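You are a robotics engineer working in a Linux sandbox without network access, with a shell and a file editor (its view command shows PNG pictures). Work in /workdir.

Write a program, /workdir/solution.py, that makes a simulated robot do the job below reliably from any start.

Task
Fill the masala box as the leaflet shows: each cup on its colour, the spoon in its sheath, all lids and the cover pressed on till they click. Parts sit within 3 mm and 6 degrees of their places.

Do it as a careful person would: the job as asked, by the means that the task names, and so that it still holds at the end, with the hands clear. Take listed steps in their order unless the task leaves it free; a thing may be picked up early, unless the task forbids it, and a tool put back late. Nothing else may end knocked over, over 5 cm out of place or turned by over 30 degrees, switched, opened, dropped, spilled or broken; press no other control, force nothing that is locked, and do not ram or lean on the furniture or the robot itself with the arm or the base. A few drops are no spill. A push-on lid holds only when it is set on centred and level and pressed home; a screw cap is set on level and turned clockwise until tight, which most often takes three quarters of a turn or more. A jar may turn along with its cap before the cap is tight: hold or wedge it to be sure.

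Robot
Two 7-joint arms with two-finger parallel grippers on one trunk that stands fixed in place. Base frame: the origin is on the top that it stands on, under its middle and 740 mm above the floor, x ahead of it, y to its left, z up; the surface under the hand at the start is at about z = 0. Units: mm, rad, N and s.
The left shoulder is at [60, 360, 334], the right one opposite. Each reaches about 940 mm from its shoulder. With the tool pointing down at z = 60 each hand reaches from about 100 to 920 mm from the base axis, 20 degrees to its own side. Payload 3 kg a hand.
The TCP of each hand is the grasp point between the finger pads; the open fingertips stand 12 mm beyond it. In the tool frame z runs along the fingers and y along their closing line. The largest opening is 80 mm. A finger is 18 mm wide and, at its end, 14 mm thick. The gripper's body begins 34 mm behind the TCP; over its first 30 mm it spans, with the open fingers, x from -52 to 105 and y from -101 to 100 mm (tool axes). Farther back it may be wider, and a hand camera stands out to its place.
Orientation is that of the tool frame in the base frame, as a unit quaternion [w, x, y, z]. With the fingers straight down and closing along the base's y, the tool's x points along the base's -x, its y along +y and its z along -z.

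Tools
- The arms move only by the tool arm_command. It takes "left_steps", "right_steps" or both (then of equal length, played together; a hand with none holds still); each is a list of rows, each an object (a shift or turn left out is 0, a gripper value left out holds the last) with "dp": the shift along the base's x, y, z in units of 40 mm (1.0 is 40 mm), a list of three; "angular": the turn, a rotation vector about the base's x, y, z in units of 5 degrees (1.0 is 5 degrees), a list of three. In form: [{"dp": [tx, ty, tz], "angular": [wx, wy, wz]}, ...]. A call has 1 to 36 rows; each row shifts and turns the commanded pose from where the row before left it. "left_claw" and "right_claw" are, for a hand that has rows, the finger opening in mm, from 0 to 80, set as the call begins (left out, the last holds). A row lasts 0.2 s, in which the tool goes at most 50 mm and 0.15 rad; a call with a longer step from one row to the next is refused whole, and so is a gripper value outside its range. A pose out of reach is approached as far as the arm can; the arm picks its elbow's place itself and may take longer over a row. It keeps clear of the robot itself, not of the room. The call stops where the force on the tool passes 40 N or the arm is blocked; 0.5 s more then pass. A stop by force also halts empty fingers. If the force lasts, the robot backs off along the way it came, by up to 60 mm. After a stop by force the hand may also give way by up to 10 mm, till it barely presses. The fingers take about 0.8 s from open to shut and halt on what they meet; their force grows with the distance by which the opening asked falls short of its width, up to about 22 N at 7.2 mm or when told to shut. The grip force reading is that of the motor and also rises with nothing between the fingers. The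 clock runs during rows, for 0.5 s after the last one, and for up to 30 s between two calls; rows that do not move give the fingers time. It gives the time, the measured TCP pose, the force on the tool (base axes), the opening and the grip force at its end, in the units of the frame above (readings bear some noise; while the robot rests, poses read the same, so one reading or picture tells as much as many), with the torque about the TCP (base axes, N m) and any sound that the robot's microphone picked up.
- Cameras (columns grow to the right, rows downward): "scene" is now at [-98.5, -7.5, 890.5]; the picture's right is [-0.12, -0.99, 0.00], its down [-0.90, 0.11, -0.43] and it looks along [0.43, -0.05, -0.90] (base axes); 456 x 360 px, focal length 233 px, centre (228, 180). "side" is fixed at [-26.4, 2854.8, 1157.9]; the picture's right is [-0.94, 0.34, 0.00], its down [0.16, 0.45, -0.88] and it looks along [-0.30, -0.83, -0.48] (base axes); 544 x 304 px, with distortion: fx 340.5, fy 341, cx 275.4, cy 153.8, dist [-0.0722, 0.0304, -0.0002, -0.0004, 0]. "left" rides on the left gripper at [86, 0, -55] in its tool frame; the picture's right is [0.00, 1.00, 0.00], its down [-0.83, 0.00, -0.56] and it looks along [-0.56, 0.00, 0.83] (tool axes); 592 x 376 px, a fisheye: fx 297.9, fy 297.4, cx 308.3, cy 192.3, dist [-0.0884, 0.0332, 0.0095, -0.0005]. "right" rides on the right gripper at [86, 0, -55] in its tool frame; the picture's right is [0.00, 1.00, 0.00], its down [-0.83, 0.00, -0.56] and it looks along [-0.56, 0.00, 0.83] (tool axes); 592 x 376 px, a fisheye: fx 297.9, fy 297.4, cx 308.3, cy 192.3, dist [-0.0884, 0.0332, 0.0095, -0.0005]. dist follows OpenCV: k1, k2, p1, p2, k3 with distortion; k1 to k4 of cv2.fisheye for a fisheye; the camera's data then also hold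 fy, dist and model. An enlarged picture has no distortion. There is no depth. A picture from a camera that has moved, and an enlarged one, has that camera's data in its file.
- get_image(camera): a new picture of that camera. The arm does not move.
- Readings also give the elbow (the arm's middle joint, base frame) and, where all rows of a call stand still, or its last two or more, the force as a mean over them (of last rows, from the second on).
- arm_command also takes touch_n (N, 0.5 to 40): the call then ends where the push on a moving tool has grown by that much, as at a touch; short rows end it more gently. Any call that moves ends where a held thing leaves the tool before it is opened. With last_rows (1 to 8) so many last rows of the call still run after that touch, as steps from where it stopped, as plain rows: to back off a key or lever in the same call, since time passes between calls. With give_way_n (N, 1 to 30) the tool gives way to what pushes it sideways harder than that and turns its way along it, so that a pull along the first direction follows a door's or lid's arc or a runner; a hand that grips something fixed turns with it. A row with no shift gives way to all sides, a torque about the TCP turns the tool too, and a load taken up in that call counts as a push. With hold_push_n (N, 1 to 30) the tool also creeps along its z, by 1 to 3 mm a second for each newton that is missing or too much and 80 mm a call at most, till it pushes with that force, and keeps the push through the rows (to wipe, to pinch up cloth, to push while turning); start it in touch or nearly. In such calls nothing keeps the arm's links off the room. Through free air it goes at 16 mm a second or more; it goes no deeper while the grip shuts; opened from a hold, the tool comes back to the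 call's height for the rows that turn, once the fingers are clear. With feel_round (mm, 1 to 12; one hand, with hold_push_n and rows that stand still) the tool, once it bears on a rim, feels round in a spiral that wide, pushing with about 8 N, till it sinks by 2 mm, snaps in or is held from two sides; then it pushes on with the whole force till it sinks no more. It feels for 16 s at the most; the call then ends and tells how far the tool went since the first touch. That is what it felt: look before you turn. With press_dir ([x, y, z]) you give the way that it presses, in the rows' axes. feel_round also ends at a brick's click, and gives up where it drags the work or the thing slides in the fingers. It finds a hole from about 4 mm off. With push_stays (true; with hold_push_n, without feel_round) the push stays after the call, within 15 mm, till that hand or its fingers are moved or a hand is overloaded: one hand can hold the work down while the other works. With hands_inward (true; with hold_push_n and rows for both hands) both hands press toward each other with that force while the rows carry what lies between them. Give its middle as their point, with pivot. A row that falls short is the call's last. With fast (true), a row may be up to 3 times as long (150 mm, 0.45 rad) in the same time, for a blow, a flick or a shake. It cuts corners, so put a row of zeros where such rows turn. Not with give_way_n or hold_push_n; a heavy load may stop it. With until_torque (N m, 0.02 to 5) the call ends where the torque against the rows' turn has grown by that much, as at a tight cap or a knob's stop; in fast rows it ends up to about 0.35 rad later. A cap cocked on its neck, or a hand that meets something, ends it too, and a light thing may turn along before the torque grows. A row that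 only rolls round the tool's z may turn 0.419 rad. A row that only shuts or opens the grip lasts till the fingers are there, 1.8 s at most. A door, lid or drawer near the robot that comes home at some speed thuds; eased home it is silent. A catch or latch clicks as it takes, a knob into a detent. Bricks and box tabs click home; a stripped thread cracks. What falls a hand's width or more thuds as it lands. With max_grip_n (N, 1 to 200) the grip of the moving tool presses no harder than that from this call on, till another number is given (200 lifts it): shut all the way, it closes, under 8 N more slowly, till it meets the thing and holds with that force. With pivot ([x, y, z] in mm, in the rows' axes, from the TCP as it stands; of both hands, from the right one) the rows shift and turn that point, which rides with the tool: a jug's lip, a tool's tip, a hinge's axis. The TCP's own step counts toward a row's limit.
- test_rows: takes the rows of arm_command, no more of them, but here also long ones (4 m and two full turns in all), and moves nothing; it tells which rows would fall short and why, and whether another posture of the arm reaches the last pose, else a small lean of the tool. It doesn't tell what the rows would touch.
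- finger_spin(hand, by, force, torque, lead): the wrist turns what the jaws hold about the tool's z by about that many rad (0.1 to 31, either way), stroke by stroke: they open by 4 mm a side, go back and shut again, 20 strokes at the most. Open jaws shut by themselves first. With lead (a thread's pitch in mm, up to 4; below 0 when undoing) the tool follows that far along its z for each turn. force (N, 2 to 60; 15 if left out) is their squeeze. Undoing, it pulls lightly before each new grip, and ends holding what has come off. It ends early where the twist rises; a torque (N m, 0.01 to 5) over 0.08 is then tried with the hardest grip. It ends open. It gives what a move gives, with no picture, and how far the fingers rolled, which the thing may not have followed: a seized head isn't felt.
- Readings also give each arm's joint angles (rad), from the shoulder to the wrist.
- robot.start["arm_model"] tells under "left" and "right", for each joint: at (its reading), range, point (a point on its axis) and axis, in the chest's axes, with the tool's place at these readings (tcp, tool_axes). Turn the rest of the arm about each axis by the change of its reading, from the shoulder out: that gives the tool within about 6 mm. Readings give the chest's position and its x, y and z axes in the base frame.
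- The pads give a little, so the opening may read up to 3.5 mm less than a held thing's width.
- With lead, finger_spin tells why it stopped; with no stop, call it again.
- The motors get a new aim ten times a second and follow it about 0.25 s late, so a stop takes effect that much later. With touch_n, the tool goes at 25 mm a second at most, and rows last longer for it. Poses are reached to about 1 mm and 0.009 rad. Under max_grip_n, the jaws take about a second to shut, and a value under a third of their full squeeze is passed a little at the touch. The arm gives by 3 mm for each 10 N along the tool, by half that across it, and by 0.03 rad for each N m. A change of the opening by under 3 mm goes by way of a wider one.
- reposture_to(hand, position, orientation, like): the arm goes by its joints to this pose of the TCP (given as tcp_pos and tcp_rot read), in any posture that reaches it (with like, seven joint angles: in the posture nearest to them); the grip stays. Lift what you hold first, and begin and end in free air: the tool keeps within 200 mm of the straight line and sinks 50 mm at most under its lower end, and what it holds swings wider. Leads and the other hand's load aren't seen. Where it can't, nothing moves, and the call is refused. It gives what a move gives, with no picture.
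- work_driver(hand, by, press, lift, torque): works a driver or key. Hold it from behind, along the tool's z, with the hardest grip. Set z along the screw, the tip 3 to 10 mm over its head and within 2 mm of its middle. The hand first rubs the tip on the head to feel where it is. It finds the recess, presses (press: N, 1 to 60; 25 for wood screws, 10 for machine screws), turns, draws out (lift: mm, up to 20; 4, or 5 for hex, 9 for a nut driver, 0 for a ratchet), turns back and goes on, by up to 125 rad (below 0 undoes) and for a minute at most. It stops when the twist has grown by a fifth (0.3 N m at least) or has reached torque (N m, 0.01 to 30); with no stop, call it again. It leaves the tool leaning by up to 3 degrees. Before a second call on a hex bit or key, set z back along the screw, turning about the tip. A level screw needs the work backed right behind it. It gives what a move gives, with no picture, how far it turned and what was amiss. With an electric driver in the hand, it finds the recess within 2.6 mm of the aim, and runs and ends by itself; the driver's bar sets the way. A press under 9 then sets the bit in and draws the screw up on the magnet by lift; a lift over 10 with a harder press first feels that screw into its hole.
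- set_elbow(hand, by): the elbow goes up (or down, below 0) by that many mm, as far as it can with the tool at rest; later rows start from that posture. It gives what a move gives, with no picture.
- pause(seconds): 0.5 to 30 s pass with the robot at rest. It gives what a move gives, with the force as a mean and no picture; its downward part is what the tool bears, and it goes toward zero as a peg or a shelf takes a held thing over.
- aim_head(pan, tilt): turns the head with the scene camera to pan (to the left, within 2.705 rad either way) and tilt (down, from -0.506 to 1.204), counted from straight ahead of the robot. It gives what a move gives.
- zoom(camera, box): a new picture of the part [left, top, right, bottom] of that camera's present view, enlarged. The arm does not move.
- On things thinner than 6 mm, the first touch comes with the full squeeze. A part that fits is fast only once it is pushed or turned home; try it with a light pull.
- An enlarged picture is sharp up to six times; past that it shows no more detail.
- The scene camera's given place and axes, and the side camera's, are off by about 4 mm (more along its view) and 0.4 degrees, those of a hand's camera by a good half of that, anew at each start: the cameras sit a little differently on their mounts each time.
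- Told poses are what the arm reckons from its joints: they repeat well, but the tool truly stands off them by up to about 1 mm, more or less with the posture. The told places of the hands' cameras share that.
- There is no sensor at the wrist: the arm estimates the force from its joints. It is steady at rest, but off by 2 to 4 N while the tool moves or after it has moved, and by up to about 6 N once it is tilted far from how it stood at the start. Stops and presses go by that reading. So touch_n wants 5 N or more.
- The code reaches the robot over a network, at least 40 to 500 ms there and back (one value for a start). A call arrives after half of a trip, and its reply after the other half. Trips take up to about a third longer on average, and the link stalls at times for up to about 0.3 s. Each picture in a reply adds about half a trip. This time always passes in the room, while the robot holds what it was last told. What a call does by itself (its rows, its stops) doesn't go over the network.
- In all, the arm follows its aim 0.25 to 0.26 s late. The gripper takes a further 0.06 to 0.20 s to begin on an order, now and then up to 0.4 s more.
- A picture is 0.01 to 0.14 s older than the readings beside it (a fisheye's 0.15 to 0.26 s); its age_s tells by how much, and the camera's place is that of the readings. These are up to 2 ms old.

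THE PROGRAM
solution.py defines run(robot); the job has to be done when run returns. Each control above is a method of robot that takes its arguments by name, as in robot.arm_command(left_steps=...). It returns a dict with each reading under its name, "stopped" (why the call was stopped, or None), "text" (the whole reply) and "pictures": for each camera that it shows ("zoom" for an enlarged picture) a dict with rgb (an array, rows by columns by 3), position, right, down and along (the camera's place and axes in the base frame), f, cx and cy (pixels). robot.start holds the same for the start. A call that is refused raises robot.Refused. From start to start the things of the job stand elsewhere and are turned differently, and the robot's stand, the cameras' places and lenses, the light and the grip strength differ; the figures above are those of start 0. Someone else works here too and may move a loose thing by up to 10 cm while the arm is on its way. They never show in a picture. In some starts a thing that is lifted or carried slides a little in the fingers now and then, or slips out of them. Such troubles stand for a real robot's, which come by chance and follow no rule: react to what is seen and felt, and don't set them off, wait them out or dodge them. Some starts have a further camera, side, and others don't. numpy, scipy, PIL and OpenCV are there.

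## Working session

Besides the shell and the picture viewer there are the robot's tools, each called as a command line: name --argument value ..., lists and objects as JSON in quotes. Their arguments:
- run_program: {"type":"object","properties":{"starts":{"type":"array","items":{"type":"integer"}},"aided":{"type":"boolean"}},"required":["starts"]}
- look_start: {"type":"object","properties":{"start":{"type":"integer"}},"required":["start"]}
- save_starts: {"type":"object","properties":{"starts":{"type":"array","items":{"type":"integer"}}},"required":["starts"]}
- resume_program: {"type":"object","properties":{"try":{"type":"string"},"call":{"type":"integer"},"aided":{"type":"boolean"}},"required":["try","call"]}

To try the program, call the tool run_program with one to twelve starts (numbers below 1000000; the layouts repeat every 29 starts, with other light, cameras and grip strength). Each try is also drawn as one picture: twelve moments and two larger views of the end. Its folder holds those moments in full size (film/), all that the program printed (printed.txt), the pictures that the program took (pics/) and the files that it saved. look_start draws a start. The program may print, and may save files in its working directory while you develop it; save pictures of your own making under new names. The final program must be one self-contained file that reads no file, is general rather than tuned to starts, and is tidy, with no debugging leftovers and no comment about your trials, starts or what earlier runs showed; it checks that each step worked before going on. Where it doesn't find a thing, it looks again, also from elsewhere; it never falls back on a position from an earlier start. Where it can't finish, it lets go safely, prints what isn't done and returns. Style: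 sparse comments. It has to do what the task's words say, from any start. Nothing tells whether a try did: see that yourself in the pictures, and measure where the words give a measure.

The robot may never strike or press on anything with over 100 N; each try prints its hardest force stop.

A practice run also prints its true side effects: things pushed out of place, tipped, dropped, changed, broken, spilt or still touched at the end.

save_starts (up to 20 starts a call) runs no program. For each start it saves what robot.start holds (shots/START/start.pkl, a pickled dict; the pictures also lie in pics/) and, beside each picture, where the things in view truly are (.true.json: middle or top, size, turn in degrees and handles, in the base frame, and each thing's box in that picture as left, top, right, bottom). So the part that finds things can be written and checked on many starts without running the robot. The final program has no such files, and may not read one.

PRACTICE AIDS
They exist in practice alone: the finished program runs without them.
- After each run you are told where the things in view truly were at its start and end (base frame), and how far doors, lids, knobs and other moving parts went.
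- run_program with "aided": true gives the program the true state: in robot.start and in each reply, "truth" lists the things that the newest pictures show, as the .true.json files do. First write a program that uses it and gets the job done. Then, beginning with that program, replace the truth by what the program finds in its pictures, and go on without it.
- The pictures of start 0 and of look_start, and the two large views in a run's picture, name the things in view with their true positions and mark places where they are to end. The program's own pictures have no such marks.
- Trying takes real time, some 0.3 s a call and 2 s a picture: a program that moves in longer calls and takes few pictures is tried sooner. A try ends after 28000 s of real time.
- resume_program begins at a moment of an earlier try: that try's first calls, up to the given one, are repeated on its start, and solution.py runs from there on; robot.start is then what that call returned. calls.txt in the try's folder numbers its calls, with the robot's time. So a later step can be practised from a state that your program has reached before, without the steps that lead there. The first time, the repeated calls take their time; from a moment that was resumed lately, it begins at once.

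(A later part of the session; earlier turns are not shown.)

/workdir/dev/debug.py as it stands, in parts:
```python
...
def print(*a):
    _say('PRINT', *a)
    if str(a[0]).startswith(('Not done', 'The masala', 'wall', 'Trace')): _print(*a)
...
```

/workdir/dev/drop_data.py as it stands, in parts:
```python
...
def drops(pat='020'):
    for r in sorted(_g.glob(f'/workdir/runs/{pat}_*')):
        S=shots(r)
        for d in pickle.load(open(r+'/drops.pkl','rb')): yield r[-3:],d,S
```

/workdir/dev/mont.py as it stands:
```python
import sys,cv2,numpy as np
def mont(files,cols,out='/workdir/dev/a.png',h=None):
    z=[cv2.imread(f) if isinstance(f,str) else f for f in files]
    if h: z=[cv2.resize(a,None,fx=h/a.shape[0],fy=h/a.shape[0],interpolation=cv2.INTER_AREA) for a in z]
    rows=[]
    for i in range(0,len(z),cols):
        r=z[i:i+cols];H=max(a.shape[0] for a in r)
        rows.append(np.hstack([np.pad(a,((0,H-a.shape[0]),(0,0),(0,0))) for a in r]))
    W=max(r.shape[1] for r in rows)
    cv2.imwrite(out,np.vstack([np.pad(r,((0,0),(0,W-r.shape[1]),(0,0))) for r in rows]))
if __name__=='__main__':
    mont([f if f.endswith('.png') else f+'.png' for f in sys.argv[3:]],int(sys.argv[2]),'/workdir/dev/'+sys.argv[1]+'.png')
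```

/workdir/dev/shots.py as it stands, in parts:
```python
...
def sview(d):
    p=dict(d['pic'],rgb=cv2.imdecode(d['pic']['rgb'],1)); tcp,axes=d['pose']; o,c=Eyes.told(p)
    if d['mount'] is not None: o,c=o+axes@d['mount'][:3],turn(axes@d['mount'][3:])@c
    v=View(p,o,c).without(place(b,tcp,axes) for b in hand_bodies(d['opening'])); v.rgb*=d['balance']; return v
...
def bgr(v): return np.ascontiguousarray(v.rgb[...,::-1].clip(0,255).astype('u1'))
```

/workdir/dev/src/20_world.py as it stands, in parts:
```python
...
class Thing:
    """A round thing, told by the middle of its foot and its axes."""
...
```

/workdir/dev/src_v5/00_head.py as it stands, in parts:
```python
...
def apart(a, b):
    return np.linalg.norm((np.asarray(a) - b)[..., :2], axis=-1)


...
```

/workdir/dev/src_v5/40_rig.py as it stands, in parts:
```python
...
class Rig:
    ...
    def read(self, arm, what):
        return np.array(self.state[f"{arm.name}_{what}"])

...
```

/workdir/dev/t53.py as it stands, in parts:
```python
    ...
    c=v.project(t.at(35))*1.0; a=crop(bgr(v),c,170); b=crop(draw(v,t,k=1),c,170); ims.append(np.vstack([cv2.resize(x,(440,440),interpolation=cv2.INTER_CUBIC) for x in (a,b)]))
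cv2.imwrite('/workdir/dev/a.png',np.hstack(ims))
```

```bash
cd /workdir; cat dev/debug.py dev/drops.py dev/rep.sh dev/sub.py; cat dev/t54.py; cat dev/drop_data.py
```

```text
# ================= dev only
import pickle as _pk, time as _tm, traceback as _tb
np.set_printoptions(precision=1, suppress=True, linewidth=200)
_LOG = dict(truth={}, n=0, shots=[], t0=_tm.time(), depth=0)
_NAMES = {'box': 'masala box', 'lid': 'cup lid', 'spoon': 'spice spoon', 'cover': 'window cover'}
def _true(t):
    T = _LOG.get('last') or []
    name = _NAMES.get(t.kind, f'{t.spice} cup')
    h = 18.5 if t.kind == 'capped' else SIZE[t.kind][1] / 2
    c = [u for u in T if u['name'] == name]
    if not c: return ''
    u = min(c, key=lambda u: np.linalg.norm(t.at(h) - u['centre']))
    return f" err {t.at(h) - u['centre']} tilt {u['tilt']}" + (f" yaw {u['yaw'] + 90}" if t.kind in ('box', 'spoon') else '')
def _d(x):
    if isinstance(x, Thing): return f"<{x.kind}{' ' + x.spice if x.spice else ''} {x.pos} t{np.degrees(x.tilt):.1f}" + (f" y{np.degrees(np.arctan2(x.axes[1, 0], x.axes[0, 0])):.1f}" if x.kind in ('box', 'spoon') else '') + f" s{x.score:.2f}>"
    if isinstance(x, Arm): return x.name
    if isinstance(x, Berth): return 'B' + _d(x.on)
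    if isinstance(x, Approach): return f"way {x.end} lean {np.degrees(between(x.axes[:, 2], -UP)):.0f} yaw {np.degrees(np.arctan2(-x.axes[1, 0], -x.axes[0, 0])):.0f}"
    if isinstance(x, (tuple, list)): return '(' + ', '.join(map(_d, x[:4])) + ')'
    if isinstance(x, (float, np.floating)): return f'{x:.1f}'
    if isinstance(x, (str, int, bool, np.bool_)) or x is None: return str(x)
    return '.'
_print = print
def _say(*a):
    with open('log.txt', 'a') as fh: _print(f"[{_LOG['n']:3d} {_LOG.get('t', 0):3.0f}]" + '  ' * _LOG['depth'], *a, file=fh)
def print(*a):
    _say('PRINT', *a)
    if str(a[0]).startswith(('Not done', 'The masala', 'wall', 'Trace')): _print(*a)
class _Spy:
    def __init__(s, r): s.r, s.start, s.Refused = r, r.start, r.Refused
    def __getattr__(s, k):
        def f(**a):
            out = getattr(s.r, k)(**a)
            _LOG['n'] += 1; _LOG['t'] = out.get('time', _LOG.get('t'))
            if a.get('feel_round') or a.get('hold_push_n'): _say('!', {q: v for q, v in a.items() if 'steps' not in q}, [l[:200] for l in out['text'].split('\n') if not l.startswith(('left', 'right', 'chest', 'head', 'time', 'truth'))], [out[h[:-5] + 'tcp_pos'] for h in a if 'steps' in h])
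            if out.get('truth') and out.get('pictures'): _LOG['last'] = out['truth']
            odd = [l for l in out['text'].split('\n') if l.startswith('heard') or 'reach' in l and 'every row is in' not in l]
            if out.get('stopped') or odd: _say('!', k, (out.get('stopped') or '').replace('the force on the tool changed by as much as was asked', 'TOUCH')[:(46 if 'changed by as' in (out.get('stopped') or '') else 250)], [o[:160] for o in odd])
            return out
        return f
def _wrap(cls, name, pre=False, post=True):
    f = getattr(cls, name)
    def g(self, *a, **k):
        if pre: _say(name, _d(a))
        _LOG['depth'] += pre
        try: out = f(self, *a, **k)
        finally: _LOG['depth'] -= pre
        if post: _say(name, '->', _d(out), post(self, out, *a) if callable(post) else '')
        return out
    setattr(cls, name, g)
for _n in ('pick', 'put_down', 'search', 'press_on', 'set_in', 'fill', 'clear_hands', 'shift'): _wrap(Job, _n, True, False)
_wrap(Job, 'survey', True, lambda s, o: ''.join('\n        ' + _d(t) for t in s.room.things) + f' {s.room.right_wall} {s.room.back_wall} {np.array(s.room.leaflet)}')
_wrap(Job, 'calibrate', False, lambda s, o, arm: f'{arm.name} {arm.mount[:3]} {np.degrees(arm.mount[3:]) * 10}')
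_wrap(Job, 'measure', False, lambda s, o, v, b: _true(o) if o else '')
_wrap(Job, 'measure_load', False, lambda s, o, arm, v: f'{arm.load.pos} ax {np.degrees(arm.load.axis[:2])} s{arm.load.score:.2f}' + _true(arm.load.carried(*s.rig.pose(arm))))
_wrap(Job, 'lower', False, lambda s, o, arm, way, *b: f"{_d(way)} off {s.rig.pose(arm)[0] - way.end} F {s.rig.read(arm, 'wrist_force')}")
_wrap(Job, 'choose', False, lambda s, o, *a: f'pitch {np.degrees(np.arctan2(o[1].axis[0], -o[1].axis[2])):.0f}' if o[0] else '')
_wrap(Rig, 'grip', False)
_wrap(Job, 'sits', False, lambda s, o, arm, t, b: f'{_d(t)} box' + _true(b.on))
_wrap(Job, 'inspect', False, lambda s, o, arm, t: f'{arm.name} {_d(t)}' + _true(t))
_call = Rig.call
def _call2(self, arm, control, **k):
    try: return _call(self, arm, control, **k)
    except NoWay as e:
        _say('REFUSED', arm.name, e, self.joints(arm).round(2).tolist(), np.round(k.get('like', 0), 2).tolist(), self.pose(arm)[0], np.array(k.get('position', 0))); raise
    except Lost as e:
        _say('SLIP', arm.name, control, self.pose(arm)[0]); raise
Rig.call = _call2
_reaches = Rig.reaches
def _reaches2(self, arm, way):
    ok = _reaches(self, arm, way)
    if not ok: _say('UNREACHED', arm.name, _d(way), self.joints(arm).round(2).tolist())
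    return ok
Rig.reaches = _reaches2
def _keep(f):
    def g(self, arm, picture):
        v = f(self, arm, picture)
        if _KEEP:
            pic = dict(picture, rgb=cv2.imencode('.png', picture['rgb'])[1])
            with open('shots.pkl', 'ab') as fh:
                _pk.dump(dict(n=_LOG['n'], arm=arm.name, pic=pic, pose=self.rig.pose(arm), opening=arm.opening, mount=arm.mount, balance=self.balance[arm], load=arm.load and vars(arm.load), truth=_LOG.get('last'),
                              things=[vars(t).copy() for t in self.rig.room.things], seated=list(_LOG['job'].seated)), fh)
        return v
    return g
_KEEP = True
Eyes.view = _keep(Eyes.view)
_init = Job.__init__
def _init2(self, robot): _init(self, robot); _LOG['job'] = self
Job.__init__ = _init2
_run = run
def run(robot):
    try: _run(_Spy(robot))
    except Exception: print(_tb.format_exc())
    print('wall %.0f cpu %.0f calls %d rss %d' % (_tm.time() - _LOG['t0'], _tm.process_time(), _LOG['n'], __import__('resource').getrusage(0).ru_maxrss / 1024))
def run(robot):
    import pickle
    robot = _Spy(robot); job = Job(robot); rig = job.rig; R = np.random.default_rng(int(abs(robot.start['left_tcp_pos'][0]) * 100 + abs(robot.start['right_tcp_pos'][1]) * 77)); out = []
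    def known(name): return [u for u in _LOG['last'] if u['name'] == name]
    def drop(arm, where, pitch, tag):
        load = arm.load; now = np.radians(pitch_of(load))
        if tag in ('cup',): rig.slide(arm, [(rig.pose(arm)[0] + where, 20)])
        else: rig.go(arm, [pose_only(tool_down(yaw, now + np.radians(pitch)), where) for yaw in YAWS])
        p = rig.pose(arm)[0]; arm.load = None; rig.grip(arm, 50); rig.call(arm, 'pause', seconds=3); _say('DROP', load.kind, tag, p)
        rig.grip(arm, 26); rig.slide(arm, [(p + 40 * UP, 20)])
        arm = job.look_down(p, arm); job.eyes.wide(arm); n0 = _LOG['n']
        name = _NAMES.get(load.kind, f'{load.spice} cup')
        c = [u for u in known(name) if load.kind != 'lid' or not any(apart(np.array(u['centre']), np.array(v['centre'])) < 8 for v in _LOG['last'] if v['name'].endswith(' cup') and abs(u['centre'][2] - v['centre'][2] - 23.5) < 1.5)
             and not any(apart(np.array(u['centre']), t.at(12)) < 12 for t in job.room.all('lid')) and not any(apart(np.array(u['centre']), np.array(o['true']['centre'])) < 32 for o in out if o['true'] and o['kind'] != 'spoon')]
        true = min(c, key=lambda u: apart(np.array(u['centre']), p)) if c else None
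        rec = dict(kind=load.kind, tag=tag, true=true, wide=n0, at=p, zooms=[]); out.append(rec); _say('TRUE', true and (true['centre'], true['tilt']))
        if true:
            c = np.array(true['centre'], float); big = 130 if load.kind == 'cover' else 55; box = job.one('box')
            try:
                if apart(c, p) > 120: arm = job.look_down(c, arm); job.eyes.wide(arm); rec['wide'] = _LOG['n']
                job.eyes.close(arm, c + R.uniform(-10, 10, 3) * [1, 1, 0] + ring(big, 0, 8)); rec['zooms'].append(_LOG['n'])
                if apart(c, box.pos) < 110: job.eyes.close(arm, box.hull()); rec['box'] = _LOG['n']
                rig.go(arm, [pose_only(tool_down(yaw), c + (110 + 30 * (load.kind == 'cover')) * UP) for yaw in R.choice(YAWS, 5)])
                job.eyes.close(arm, c + ring(big * 0.7, 0, 8)); rec['zooms'].append(_LOG['n'])
            except Trouble as e: _say('no look', e)
            if load.kind != 'cover' and apart(c, box.pos) > 110: job.room.things.append(Thing('holder' if load.kind == 'spoon' else 'cup', c - 15 * UP, spice='x'))
        pickle.dump(out, open('drops.pkl', 'wb'))
    def spot():
        s = list(islice(job.free_spots(45), 5)); return s[R.integers(len(s))].pos
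    def capped(spice):
        seat = Berth(job.one('box'), SEATS[spice], 82, (-28, 0, -25), (-20, 35))
        return job.cap(spice, seat) or job.fetch([job.cup(spice)], partial(job.effort, berth=seat))
    def near_box(r, z): return job.one('box').pos + rot(2, R.uniform(0, 7))[:, 0] * r + z * UP
    def s_spoon(): drop(job.fetch([job.one('spoon')], lambda a, h: 0), spot() + 140 * UP, R.uniform(0, 10), 'table'); job.stowed = True
    def s_table(sp): drop(capped(sp), spot() + 140 * UP, R.uniform(45, 85), 'table')
    def s_box(sp): drop(capped(sp), near_box(R.uniform(10, 105), 150), 0, 'box')
    def s_flip(sp): drop(job.fetch(job.room.all('lid'), lambda a, h: 0), spot() + 130 * UP, R.uniform(85, 105), 'table')
    def s_lidbox(sp): drop(job.fetch(job.room.all('lid'), lambda a, h: 0), near_box(R.uniform(10, 105), 130), 0, 'box')
    def s_cup(sp):
        b = Berth(job.cup(sp), LID_ON_CUP * UP, back=(-8, 0, -70), pitches=(-5, 55))
        arm = job.fetch(job.room.all('lid'), partial(job.effort, berth=b)); job.hover(arm, b); drop(arm, np.r_[R.uniform(-16, 16, 2), -R.uniform(0, 50)], 0, 'cup')
    def s_cover(): drop(job.fetch([job.one('cover')], lambda a, h: 0), near_box(R.uniform(0, 170), 150), 0, 'box')
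    k = R.integers(0, 6); names = list(SEATS)
    steps = [job.prepare, s_spoon if R.random() < 0.45 else job.stow_spoon] + [partial(job.fill, s) for s in names[:k]]
    rest = [s_box if R.random() < 0.75 else s_lidbox] + list(R.permutation([s_table, s_flip, s_cup])) + [s_table, s_flip, s_cup]
    steps += [partial(f, s) for f, s in zip(rest, names[k:])] + [s_cover]
    job.survey()
    for step in steps:
        try: step()
        except Trouble as e:
            _say('PRINT', e)
            try: job.clear_hands()
            except Trouble: break
    _print(len(out))
#!/bin/bash
cd /workdir; grep -E "PRINT|SLIP|REFUSED|UNREACHED|sits -> False|DROP" runs/$1*/log.txt | grep -v "wall \|is filled" | sed -e 's/runs.[0-9]*_//' -e 's/.log.txt//' -e 's/  */ /g' -e 's/reposture_to was refused: it found no way there; nothing moved/noway/' | cut -c1-${W:-150}
def sub(p,*pairs):
    p='/workdir/dev/src/'+p if '/' not in p else '/workdir/'+p; s=open(p).read()
    for a,b in zip(pairs[::2],pairs[1::2]):
        assert s.count(a)==1,(p,a,s.count(a)); s=s.replace(a,b)
    open(p,'w').write(s)
exec(open('/workdir/dev/drop_data.py').read())
FALLEN_TILTS = {"lid": (0, 35, 70, 150, 180), "capped": (0, 40, 85, 150), "cup": (0,), "cover": (0, 20), "spoon": (90, 270)}
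def unexplained(view, things):
    """The same view, less the edges of things that are known."""
    view, keep = copy(view), np.ones(view.clear.shape, np.uint8)
    for thing in things:
        shape = np.vstack([SHAPES["rim"], *(raised(circle(r,0,24), seat) for seat in SEATS.values() for r in RS)]) if thing.kind == "box" else SHAPES[thing.kind]
        points, _, seen = outline(view, shape, thing.pos, thing.axes)
        along = (6 if thing.kind in ('box','cover') else 3.3) * shape[:, 3:6] @ thing.axes.T
        dashes = view.project(np.stack([points - along, points + along], 1)[seen > 0]).round().astype(np.int32)
        cv2.polylines(keep, dashes, False, 0, int(W / view.pixel(thing.pos)) + 1)
    view.fields = {0: edge_field(view.rgb) * keep[..., None]}
    return view
def any_way_up(view, kind, spot, count=8000):
    shape, found = ALL_ROUND[kind], []
    blur = 2.0 ** max(np.round(np.log2(1.2 / view.pixel(spot))), 0)
    body = Thing(kind, np.zeros(3)).hull()
    for tilt in FALLEN_TILTS[kind]:
        axes = rot(2, RANDOM.uniform(-np.pi, np.pi, count)) @ rot(1, np.radians(RANDOM.normal(tilt, 5, count)))
        pos = spot + RANDOM.uniform(-20, 20, (count, 3)) - SIZE[kind][1] / 2 * axes[..., 2]
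        pos[:, 2] = RANDOM.choice([0, 4, 8, 12, 30, 45, 60], count) - (axes[:, 2] @ body.T).min(1)
        rough = agreement(view, shape[::5], Thing(kind, pos, axes), blur)
        found += [fit(view, Thing(kind, pos[i], axes[i]), [6, 6, 14, 0.25, 0.25, 0.25], shape, starts=12) for i in np.argsort(-rough)[:K]]
    found.sort(key=lambda t: -t.score)
    return max((fit(view, t, [3, 3, 8, 0.15, 0.15, 0.1], shape, starts=24) for t in found[:4]), key=lambda t: t.score)
RS=(25.2,); W=2.0; K=6
if __name__=='__main__':
  R=np.random.default_rng(1); mode=sys.argv[2]
  for r,d,S in drops():
    t=d['true']; k=d['kind']
    if k+':'+d['tag'] not in sys.argv[1] or not t: continue
    s=S[d['wide']]; wide=sview(s); c=np.array(t['centre'],float); t0=time.time()
    things=[Thing(**u) for u in s['things']]; box=[u for u in things if u.kind=='box'][0]
    things=[u for u in things if u.spice!='x']+[Thing('capped',box.pos+box.axes@SEATS[sp]) for sp in s['seated']]
    v=unexplained(sview(S[d['box']]) if mode=='box' and 'box' in d else wide,things)
    g=np.arange(-120,121,40); P=np.stack(np.broadcast_arrays(g[:,None],g,15.),-1).reshape(-1,3)+[*d['at'][:2],0]+R.uniform(-20,20,3)*[1,1,0]
    P=P[np.argsort(apart(P,d['at']))]; P=P[(apart(P,d['at'])<130)&v.shows(P)]
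    disc=np.vstack([ring(rr,0,rr) for rr in (6,14,22,28)])
    odd=1-np.any(floor_kinds(wide.colour(P[:,None]+disc)),0).mean(1); P=P[odd>0.15]
    F=[]
    for p in P:
        F.append(any_way_up(v,k,p))
        if F[-1].score>0.65: break
    h=18.5 if k=='capped' else SIZE[k][1]/2
    good=lambda f:np.linalg.norm((f.at(h)-c)*[1,1,0.4])<7 and abs(t['tilt']-np.degrees(f.tilt))<12
    near=lambda f:apart(f.at(h),c)<20
    print(r,k,d['tag'],t['tilt'],len(F),'of',len(P),'good %.2f near %.2f junk %.2f'%(max([f.score for f in F if good(f)],default=0),max([f.score for f in F if near(f) and not good(f)],default=0),max([f.score for f in F if not near(f)],default=0)),'%.0fs'%(time.time()-t0),flush=True)
exec(open('/workdir/dev/shots.py').read())
def drops(pat='020'):
    for r in sorted(_g.glob(f'/workdir/runs/{pat}_*')):
        S=shots(r)
        for d in pickle.load(open(r+'/drops.pkl','rb')): yield r[-3:],d,S
```

```bash
cd /workdir; ls runs | awk -F_ '{print $1}' | uniq -c | tr '\n' ' '; echo; grep -E "SLIP|slipped|left the" runs/*/log.txt runs/*/printed.txt 2>/dev/null | cut -c1-230 | head -60
```

```text
      2 011      12 012      12 014      10 016      12 017      12 019      12 020      12 021       1 022       1 023       1 024       1 025      12 026       1 027       4 028       1 029       1 030       1 031 
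runs/014_start22/log.txt:[390 656]     ! arm_command stopped in row 7 (left hand): the held thing left the tool; the commanded pose is now the measured one []
runs/014_start22/log.txt:[390 656] PRINT fenugreek cup capped and seated: the capped slipped out of the left hand
runs/014_start22/log.txt:[548 946]   ! arm_command stopped in row 9 (right hand): the held thing left the tool; the commanded pose is now the measured one []
runs/014_start22/log.txt:[548 946] PRINT cover pressed on: the cover slipped out of the right hand
runs/014_start4/log.txt:[407 697]     ! reposture_to stopped (left hand): the held thing left the tool; the commanded pose is now the measured one []
runs/014_start4/log.txt:[407 697] PRINT coriander cup capped and seated: the capped slipped out of the left hand
runs/016_start5/log.txt:[175 260]     ! reposture_to stopped (right hand): the held thing left the tool; the commanded pose is now the measured one []
runs/016_start5/log.txt:[175 260]     SLIP right reposture_to [390.9 243.9 131.9]
runs/016_start5/log.txt:[175 260] PRINT chilli cup capped and seated: the lid slipped out of the right hand
runs/019_start26/log.txt:[502 898]   ! arm_command stopped in row 8 (right hand): the held thing left the tool; the commanded pose is now the measured one []
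runs/019_start26/log.txt:[502 898]   SLIP right arm_command [ 431.7 -447.6  129.7]
runs/019_start26/log.txt:[502 898] PRINT cover pressed on: the cover slipped out of the right hand
runs/019_start294/log.txt:[202 295]     SLIP left arm_command [213.9 -85.4 119. ]
runs/019_start294/log.txt:[202 295] PRINT pepper cup capped and seated: the lid slipped out of the left hand
runs/019_start294/log.txt:[501 748]   ! reposture_to stopped (right hand): the held thing left the tool; the commanded pose is now the measured one ['heard: thud']
runs/019_start294/log.txt:[501 748]   SLIP right reposture_to [ 414.6 -184.7  175.1]
runs/019_start294/log.txt:[501 748] PRINT cover pressed on: the cover slipped out of the right hand
runs/020_start407/log.txt:[332 659]     SLIP right arm_command [450.2  59.9  51. ]
runs/020_start410/log.txt:[251 413]   ! reposture_to stopped (left hand): the held thing left the tool; the commanded pose is now the measured one []
runs/020_start410/log.txt:[251 413]   SLIP left reposture_to [305.3 -23.8 121.7]
runs/020_start410/log.txt:[251 413] PRINT the lid slipped out of the left hand
runs/026_start2003/printed.txt:coriander cup capped and seated: the lid slipped out of the left hand
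runs/026_start2005/printed.txt:pepper cup capped and seated: the lid slipped out of the right hand
runs/027_start2005/printed.txt:stopped in row 7 (right hand): the held thing left the tool; the commanded pose is now the measured one
```

```bash
cd /workdir; cat dev/shots.py; sed -n 1,60p runs/021_*1001*/log.txt | cut -c1-200; du -sh runs; df -h /workdir | tail -1
```

```text
exec(open('/workdir/dev/data.py').read())
def shots(run):
    run=sorted(_g.glob(f'/workdir/runs/{run}*'),key=len)[0] if not run.startswith('/') else run
    out={}
    with open(run+'/shots.pkl','rb') as f:
        while True:
            try: d=pickle.load(f)
            except EOFError: break
            out[d['n']]=d
    return out
def sview(d):
    p=dict(d['pic'],rgb=cv2.imdecode(d['pic']['rgb'],1)); tcp,axes=d['pose']; o,c=Eyes.told(p)
    if d['mount'] is not None: o,c=o+axes@d['mount'][:3],turn(axes@d['mount'][3:])@c
    v=View(p,o,c).without(place(b,tcp,axes) for b in hand_bodies(d['opening'])); v.rgb*=d['balance']; return v
def sjob(d):
    job=Job(Fake(0)); job.room.things=[Thing(**t) for t in d['things']]; job.seated=d['seated']; job.rig.pose=lambda arm:d['pose']
    arm=[a for a in job.rig.arms if a.name==d['arm']][0]; arm.load=d['load'] and Thing(**d['load']); arm.opening=d['opening']; arm.mount=d['mount']
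    return job,arm
def bgr(v): return np.ascontiguousarray(v.rgb[...,::-1].clip(0,255).astype('u1'))
[  0   0] survey ()
[118 138] survey -> None 
        <box [ 337.  -256.    -3.8] t0.0 y104.7 s0.87>
        <cover [ 459.2 -629.9    8.1] t6.3 s0.83>
        <cup cardamom [536.3 145.4   7.5] t19.8 s0.84>
        <cup chilli [461.8 -20.3  12. ] t0.0 s0.85>
        <cup turmeric [172.6  70.3   0.1] t0.0 s0.82>
        <cup fenugreek [372.9 -65.8  12.2] t0.0 s0.81>
        <cup pepper [324.6 227.8  -0. ] t0.0 s0.76>
        <cup salt [567.   47.3  -6.2] t18.3 s0.66>
        <cup coriander [379.4  73.4  12.1] t0.0 s0.75>
        <lid [193.9 -48.6   5.2] t13.6 s0.78>
        <lid [177.8 191.9  -0.5] t0.0 s0.66>
        <lid [455.4 239.4  -0.5] t0.0 s0.63>
        <lid [269.3  56.6  11.9] t0.0 s0.74>
        <lid [ 266.1 -680.2   11.6] t0.0 s0.70>
        <lid [ 168.8 -487.2    5.1] t4.9 s0.53>
        <lid [ 342.4 -448.9   11.8] t0.0 s0.65>
        <holder [250.7 -56.5  12. ] t0.0 s0.68>
        <spoon [250.7 -56.5  12. ] t0.0 y0.0 s0.68> -885.0 745.0 [ 545. -455.  -20.]
[130 162] calibrate -> None left [ 1.2  0.2 -1. ] [-3.4  0.6  0. ]
[142 184] calibrate -> None right [ 2.2 -0.2 -2.8] [-0.5  1.9 -0.1]
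[142 184] choose -> (left, <spoon [ 4.3  0.  53.1] t170.0 y180.0 s0.00>, <spoon [250.7 -56.5  12. ] t0.0 y0.0 s0.68>) pitch -10
[142 184] pick (left, <spoon [ 4.3  0.  53.1] t170.0 y180.0 s0.00>, <spoon [250.7 -56.5  12. ] t0.0 y0.0 s0.68>)
[143 186]   grip -> 27.6 
[149 194]   measure -> <spoon [251.8 -54.1  11.8] t0.7 y1.3 s0.53> 
[152 198]   lower -> -0.0 way [246.2 -54.3  64.7] lean 11 yaw 1 off [ 0.2 -0.6 -0. ] F [-0.3  0.1  1.2]
[153 200]   grip -> 16.1 
[154 202] set_in (left, B<box [ 335.3 -256.1    0. ] t0.0 y104.8 s0.87>)
[158 210]   measure_load -> None [ 4.3 -0.1 53. ] ax [-10.3   1. ] s0.64
[158 210]   measure -> <box [ 334.  -256.2   -0.5] t0.0 y105.2 s0.74> 
[161 216]   lower -> 0.7 way [ 313.8 -178.3   56.4] lean 10 yaw 106 off [ 0.4 -1.   0.7] F [0.2 0.1 5.5]
[162 216]   grip -> 25.9 
[165 220] sits -> True <spoon [ 312.1 -174.2    4.2] t0.3 y105.0 s0.78> box
[165 220] fill (salt)
[168 224]   inspect -> None left <cup salt [562.   36.4   0.3] t0.0 s0.74>
[168 224]   choose -> (left, <lid [ 0.   0.  24.5] t180.0 s0.00>, <lid [455.4 239.4  -0.5] t0.0 s0.63>) pitch 0
[168 224]   pick (left, <lid [ 0.   0.  24.5] t180.0 s0.00>, <lid [455.4 239.4  -0.5] t0.0 s0.63>)
[169 229]     grip -> 30.0 
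[173 232]     measure -> <lid [457.3 241.6  -0.5] t0.0 s0.66> 
[176 236]     lower -> -0.0 way [457.3 241.6  24. ] lean 0 yaw 160 off [-0.5 -0.1 -0. ] F [-0.2 -0.1  1.5]
[177 238]     grip -> 12.8 
[178 240]   press_on (left, B<cup salt [562.   36.4   0.3] t0.0 s0.74>, 12)
[182 242]     measure_load -> None [ 0.6 -0.2 24. ] ax [0.  0.3] s0.69
[182 242]     measure -> <cup salt [562.2  36.3   0.2] t0.0 s0.69> 
[185 248]     ! arm_command stopped in row 11 (left hand): TOUCH; the comm ['heard: snap']
[185 248]     lower -> -0.0 way [561.6  36.3  54.2] lean 0 yaw 170 off [ 0.2 -0.  -0. ] F [-1.7  0.   2.2]
[186 250]   set_in (left, B<box [ 333.8 -255.9   -0.2] t0.0 y105.2 s0.87>)
[190 253]     measure_load -> None [ 0.9  0.4 53.4] ax [0.2 0. ] s0.59
[190 253]     measure -> <box [ 335.7 -256.    -0.4] t0.0 y105.1 s0.80> 
[193 260]     ! arm_command stopped in row 22 (left hand): TOUCH; the comm []
[193 260]     lower -> 5.3 way [ 335.  -254.9   57. ] lean 0 yaw 145 off [-0.5  0.3  5.3] F [ 0.7 -0.4  0.1]
[194 262]     ! {'hold_push_n': 6, 'press_dir': [0, 0, -1]} [] [[334.3, -255.1, 61.7]]
[195 278]     ! {'hold_push_n': 6, 'press_dir': [0, 0, -1], 'feel_round': 3} ['the left tool went since the first touch: [-2.9, 1.4, -3.5]'] [[331.5, -253.9, 58.1]]
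[196 282]     grip -> 22.6 
[199 285]   sits -> True <capped salt [ 332.5 -255.5    4.7] t0.8 s0.69> box
[199 285] fill (chilli)
[202 288]   inspect -> None left <cup chilli [463.2 -18.9  12.5] t0.0 s0.80>
[202 288]   choose -> (left, <lid [-6.8  0.  25.5] t165.0 s0.00>, <lid [269.3  56.6  11.9] t0.0 s0.74>) pitch 15
[202 288]   pick (left, <lid [-6.8  0.  25.5] t165.0 s0.00>, <lid [269.3  56.6  11.9] t0.0 s0.74>)
7.1G	runs
/dev/vda        252G  9.8G   72G  13% /
```

```bash
cd /workdir; cat > dev/t55.py <<'E'
exec(open('/workdir/dev/drop_data.py').read())
rows=[]
for r,d,S in drops():
    t=d['true']; s=S[d['wide']]
    things=[Thing(**u) for u in s['things']]; box=[u for u in things if u.kind=='box'][0]
    if not t: rows.append((d['kind'],d['tag'],r,'none')); continue
    c=np.array(t['centre'],float)
    rows.append((d['kind'],d['tag'],r,'z %.0f tilt %.0f moved %.0f frombox %.0f (dropped at %.0f, z %.0f) seated %d'%(c[2],t['tilt'],apart(c,d['at']),apart(c,box.pos),apart(d['at'],box.pos),d['at'][2],len(s['seated']))))
for x in sorted(rows): print(*x)
E
python dev/t55.py
```

```text
capped box 404 z 32 tilt 84 moved 38 frombox 57 (dropped at 27, z 150) seated 4
capped box 405 z 30 tilt 0 moved 1 frombox 47 (dropped at 48, z 150) seated 0
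capped box 410 z 32 tilt 84 moved 7 frombox 58 (dropped at 51, z 150) seated 1
capped box 411 z 34 tilt 74 moved 63 frombox 63 (dropped at 92, z 150) seated 2
capped table 401 z 40 tilt 85 moved 31 frombox 274 (dropped at 279, z 152) seated 4
capped table 402 z 40 tilt 85 moved 37 frombox 324 (dropped at 332, z 152) seated 2
capped table 403 z 28 tilt 85 moved 30 frombox 244 (dropped at 218, z 140) seated 1
capped table 403 z 31 tilt 0 moved 54 frombox 382 (dropped at 328, z 152) seated 1
capped table 405 z 40 tilt 85 moved 44 frombox 280 (dropped at 248, z 152) seated 0
capped table 405 z 45 tilt 149 moved 25 frombox 363 (dropped at 346, z 152) seated 0
capped table 406 z 19 tilt 0 moved 36 frombox 299 (dropped at 265, z 140) seated 3
capped table 407 z 19 tilt 0 moved 38 frombox 594 (dropped at 560, z 139) seated 1
capped table 407 z 33 tilt 149 moved 14 frombox 174 (dropped at 178, z 140) seated 1
capped table 408 z 28 tilt 85 moved 97 frombox 129 (dropped at 224, z 140) seated 4
capped table 410 z 28 tilt 84 moved 113 frombox 287 (dropped at 215, z 141) seated 1
capped table 411 z 31 tilt 0 moved 56 frombox 262 (dropped at 248, z 159) seated 2
capped table 411 z 40 tilt 85 moved 19 frombox 363 (dropped at 370, z 152) seated 2
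capped table 412 z 40 tilt 85 moved 20 frombox 289 (dropped at 277, z 152) seated 4
cover box 401 none
cover box 402 none
cover box 403 none
cover box 405 none
cover box 406 none
cover box 408 none
cover box 409 none
cover box 410 none
cover box 411 none
cover box 412 none
lid box 401 z 33 tilt 90 moved 79 frombox 84 (dropped at 24, z 130) seated 4
lid box 402 z 78 tilt 0 moved 1 frombox 93 (dropped at 94, z 130) seated 2
lid box 403 z 17 tilt 150 moved 52 frombox 70 (dropped at 18, z 130) seated 1
lid box 406 z 17 tilt 150 moved 35 frombox 55 (dropped at 88, z 131) seated 3
lid box 407 z 12 tilt 180 moved 88 frombox 185 (dropped at 97, z 130) seated 1
lid box 408 z 17 tilt 150 moved 55 frombox 72 (dropped at 17, z 130) seated 4
lid box 409 z 17 tilt 149 moved 30 frombox 54 (dropped at 75, z 130) seated 4
lid box 412 z 61 tilt 11 moved 3 frombox 15 (dropped at 18, z 130) seated 4
lid cup 402 z 42 tilt 48 moved 7 frombox 214 (dropped at 210, z 153) seated 2
lid cup 403 z 20 tilt 17 moved 3 frombox 483 (dropped at 480, z 132) seated 1
lid cup 404 z 30 tilt 50 moved 22 frombox 422 (dropped at 399, z 126) seated 4
lid cup 405 z 20 tilt 17 moved 1 frombox 461 (dropped at 460, z 119) seated 0
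lid cup 405 z 37 tilt 31 moved 3 frombox 464 (dropped at 461, z 125) seated 0
lid cup 406 z 32 tilt 62 moved 47 frombox 472 (dropped at 493, z 114) seated 3
lid cup 407 z 42 tilt 46 moved 8 frombox 321 (dropped at 313, z 130) seated 1
lid cup 409 z 24 tilt 0 moved 4 frombox 408 (dropped at 407, z 136) seated 4
lid cup 410 z 24 tilt 180 moved 66 frombox 428 (dropped at 369, z 150) seated 1
lid cup 411 z 12 tilt 180 moved 62 frombox 512 (dropped at 507, z 130) seated 2
lid cup 412 z 31 tilt 65 moved 45 frombox 124 (dropped at 113, z 115) seated 4
lid table 403 z 12 tilt 180 moved 65 frombox 498 (dropped at 551, z 130) seated 1
lid table 403 z 24 tilt 0 moved 33 frombox 384 (dropped at 357, z 142) seated 1
lid table 405 z 12 tilt 180 moved 27 frombox 347 (dropped at 351, z 130) seated 0
lid table 407 z 13 tilt 150 moved 76 frombox 496 (dropped at 568, z 129) seated 1
lid table 411 z 13 tilt 150 moved 51 frombox 438 (dropped at 464, z 130) seated 2
spoon table 403 z 16 tilt 90 moved 31 frombox 264 (dropped at 239, z 152) seated 0
spoon table 409 z 16 tilt 90 moved 31 frombox 190 (dropped at 217, z 152) seated 0
```

```bash
cd /workdir; for r in 014_start22 014_start4 016_start5 019_start26 019_start294; do echo "== $r"; grep -E "PRINT" runs/$r/log.txt | cut -c1-160 | head -8; done; grep -B12 -A25 "SLIP" runs/016_start5/log.txt | cut -c1-170; grep -B6 -A3 SLIP runs/020_start407/log.txt | cut -c1-170
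```

```text
== 014_start22
[114 194] PRINT salt cup capped and seated: the lid did not click
[259 439] PRINT turmeric cup capped and seated: the right arm cannot get there
[285 475] PRINT turmeric cup capped and seated: the right arm cannot get there
[390 656] PRINT fenugreek cup capped and seated: the capped slipped out of the left hand
[447 761] PRINT coriander cup capped and seated: reposture_to was refused: it found no way there; nothing moved
[448 764] PRINT coriander cup capped and seated: reposture_to was refused: it found no way there; nothing moved
[480 823] PRINT coriander cup capped and seated: reposture_to was refused: it found no way there; nothing moved
[548 946] PRINT cover pressed on: the cover slipped out of the right hand
== 014_start4
[200 355] PRINT turmeric cup capped and seated: the right hand was stopped on its way in
[226 390] PRINT turmeric cup capped and seated: the cup cannot be made out
[330 574] PRINT fenugreek cup capped and seated: the left hand was stopped on its way in
[407 697] PRINT coriander cup capped and seated: the capped slipped out of the left hand
[504 873] PRINT coriander cup capped and seated: the coriander cup is not to be seen
[601 1051] PRINT coriander cup capped and seated: the coriander cup is not to be seen
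[698 1229] PRINT coriander cup capped and seated: the coriander cup is not to be seen
[795 1405] PRINT coriander cup capped and seated: the coriander cup is not to be seen
== 016_start5
[175 260] PRINT chilli cup capped and seated: the lid slipped out of the right hand
[476 724] PRINT The masala box is filled and closed.
[476 724] PRINT wall 1320 cpu 78 calls 476 rss 188
== 019_start26
[390 697] PRINT coriander cup capped and seated: the left arm cannot get there
[398 713] PRINT coriander cup capped and seated: the left arm cannot get there
[502 898] PRINT cover pressed on: the cover slipped out of the right hand
[556 996] PRINT The masala box is filled and closed.
[556 996] PRINT wall 1812 cpu 114 calls 556 rss 191
== 019_start294
[202 295] PRINT pepper cup capped and seated: the lid slipped out of the left hand
[369 540] PRINT fenugreek cup capped and seated: the left arm cannot get there
[501 748] PRINT cover pressed on: the cover slipped out of the right hand
[554 834] PRINT The masala box is filled and closed.
[554 834] PRINT wall 1639 cpu 116 calls 554 rss 190
[158 232]   sits -> True <capped salt [ 406.7 -166.8    2.2] t0.3 s0.61> off [-0.3 -0.4 -1.6] err [-0.3  0.3 -2.3] tilt 0 box err [-1.1  0.6 -0.2] tilt 0 yaw -9.0
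[158 232] fill (chilli)
[164 244]   inspect -> None right <cup chilli [253.2 214.7  12.5] t0.0 s0.77> err [ 0.2 -0.3 -0. ] tilt 0
[164 244]   choose -> (right, <lid [ 0.   0.  24.5] t180.0 s0.00>, <lid [398.1 243.   11.5] t0.0 s0.60>) pitch 0
[164 244]   pick (right, <lid [ 0.   0.  24.5] t180.0 s0.00>, <lid [398.1 243.   11.5] t0.0 s0.60>)
[165 248]     grip -> 29.9 
[169 250]     measure -> <lid [398.7 243.1  11.5] t0.0 s0.70>  err [ 0.7  0.1 -0.5] tilt 0
[172 256]     lower -> -0.5 way [398.7 243.1  36. ] lean 0 yaw 50 off [-0.  -0.9 -0.5] F [-2.2  0.3 -0.4]
[173 257]     grip -> 12.5 
[174 259]     ! arm_command  ['heard: thud']
[174 259]   press_on (right, B<cup chilli [253.2 214.7  12.5] t0.0 s0.77>, 12)
[175 260]     ! reposture_to stopped (right hand): the held thing left the tool; the commanded pose is now the measured one []
[175 260]     SLIP right reposture_to [390.9 243.9 131.9]
[175 260] PRINT chilli cup capped and seated: the lid slipped out of the right hand
[175 260] clear_hands ()
[176 261]   grip -> 25.9 
[177 263] survey ()
[240 335] survey -> None 
        <box [ 407.1 -167.7   -0.7] t0.0 y-9.3 s0.78>
        <cover [ 417.8 -445.6   12.8] t0.4 s0.82>
        <cup turmeric [ 204.9 -158.1    0.5] t0.0 s0.76>
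        <cup chilli [252.1 215.5  12. ] t0.0 s0.80>
        <cup coriander [288.  346.5   0.4] t0.0 s0.74>
        <cup fenugreek [357.2 132.3  12.1] t0.0 s0.78>
        <cup pepper [482.2 111.1  12.1] t0.0 s0.75>
        <cup cardamom [441.9 341.4   0.2] t0.0 s0.62>
        <lid [179.6 -48.6  -0.5] t0.0 s0.74>
        <lid [ 169.4 -496.9   -0.5] t0.0 s0.74>
        <lid [ 306.1 -605.7    5. ] t16.1 s0.76>
        <lid [164.7 184.9  -0.5] t0.0 s0.70>
        <lid [ 182.6 -245.3   -0.5] t0.0 s0.68>
        <lid [397.  243.9  11.5] t0.0 s0.67>
        <holder [251.7  45.   12. ] t0.0 s0.68> -790.0 740.0 [ 550. -365.   75.]
[240 335] fill (chilli)
[243 342]   inspect -> None right <cup chilli [253.5 214.6  12.4] t0.0 s0.78> err [ 0.5 -0.4 -0.1] tilt 0
[243 342]   choose -> (right, <lid [ 0.   0.  24.5] t180.0 s0.00>, <lid [397.  243.9  11.5] t0.0 s0.67>) pitch 0
[243 342]   pick (right, <lid [ 0.   0.  24.5] t180.0 s0.00>, <lid [397.  243.9  11.5] t0.0 s0.67>)
[244 346]     grip -> 30.1 
[323 643] PRINT the right arm cannot get there
[323 643] clear_hands ()
[324 645]   put_down (right)
[329 653]     measure_load -> None [-15.7  -0.1  21.4] ax [34.6  0.5] s0.59 err [-1.7  0.2  1. ] tilt 0
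[329 653]     measure -> <spot [450.  60.  12.] t0.0 s0.00> 
[332 659]     ! arm_command stopped in row 8 (right hand): TOUCH; the comm []
[332 659]     SLIP right arm_command [450.2  59.9  51. ]
```

```bash
cd /workdir; cat dev/data.py | head -40; cat > dev/t56.py <<'E'
exec(open('/workdir/dev/drop_data.py').read())
tiles=[]
for r,d,S in drops():
    t=d['true']
    if not t or d['kind']+':'+d['tag'] not in sys.argv[1] or not d['zooms'] or (t['tilt']<20 and d['tag']!='box'): continue
    v=sview(S[d['zooms'][0]]); im=cv2.resize(bgr(v),(300,300),interpolation=cv2.INTER_AREA)
    cv2.putText(im,f"{r} {d['kind']} {t['tilt']}",(4,16),0,0.55,(0,255,255),2); tiles.append(im)
while len(tiles)%5: tiles.append(0*tiles[0])
cv2.imwrite('dev/a.png',np.vstack([np.hstack(tiles[i:i+5]) for i in range(0,len(tiles),5)]))
E
python dev/t56.py "capped:table lid:cup lid:table spoon:table"
```

```text
exec(open('/workdir/dev/core.py').read())
RUNS=sorted(_g.glob('/workdir/runs/01[12]_start*'))
def dset(r): return pickle.load(open(r+'/data.pkl','rb'))
def mkview(d):
    p=d['pic']; v=View(p,np.array(p['position']),np.array([p['right'],p['down'],p['along']]).T).without([place(b,*d['pose']) for b in hand_bodies(d['opening'])])
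    if v.fisheye is not None:
        c=np.median(v.colour(place(np.array([(11,s*(d['opening']/2+y),z) for s in (1,-1) for y in np.linspace(13,20,5) for z in np.linspace(-16,-24,5)],float),*d['pose'])),0); v.rgb*=c.mean()/c
    return v
def full_truth(D):
    seen={}
    for T in [d['truth'] for d in D]+[all_truth(D[0]['layout'])]:
        for t in T or []:
            if not any(u['name']==t['name'] and np.linalg.norm(np.subtract(u['centre'],t['centre']))<8 for u in seen.values()): seen[len(seen)]=t
    return list(seen.values())
sys.path.insert(0,'/workdir/dev')
from mont import mont
def draw(v,t,shape=None,k=1,im=None,col=(0,255,0)):
    if im is None: im=cv2.resize(v.rgb[...,::-1].clip(0,255).astype('u1'),None,fx=k,fy=k,interpolation=cv2.INTER_CUBIC)
    P,n,seen=outline(v,SHAPES[t.kind] if shape is None else shape,t.pos,t.axes); uv=v.project(P); ok=v.sample(v.clear,uv)>.5
    for p,s,o in zip(uv,seen,ok):
        if s>.3: cv2.circle(im,tuple((((p+.5)*k-.5)*8).round().astype(int).tolist()),8,col if o else (0,0,255),-1,cv2.LINE_AA,3)
    return im
def crop(im,c,h):
    c=np.round(c).astype(int); return np.pad(im,((h,h),(h,h),(0,0)))[max(c[1],0):max(c[1],0)+2*h,max(c[0],0):max(c[0],0)+2*h]
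```

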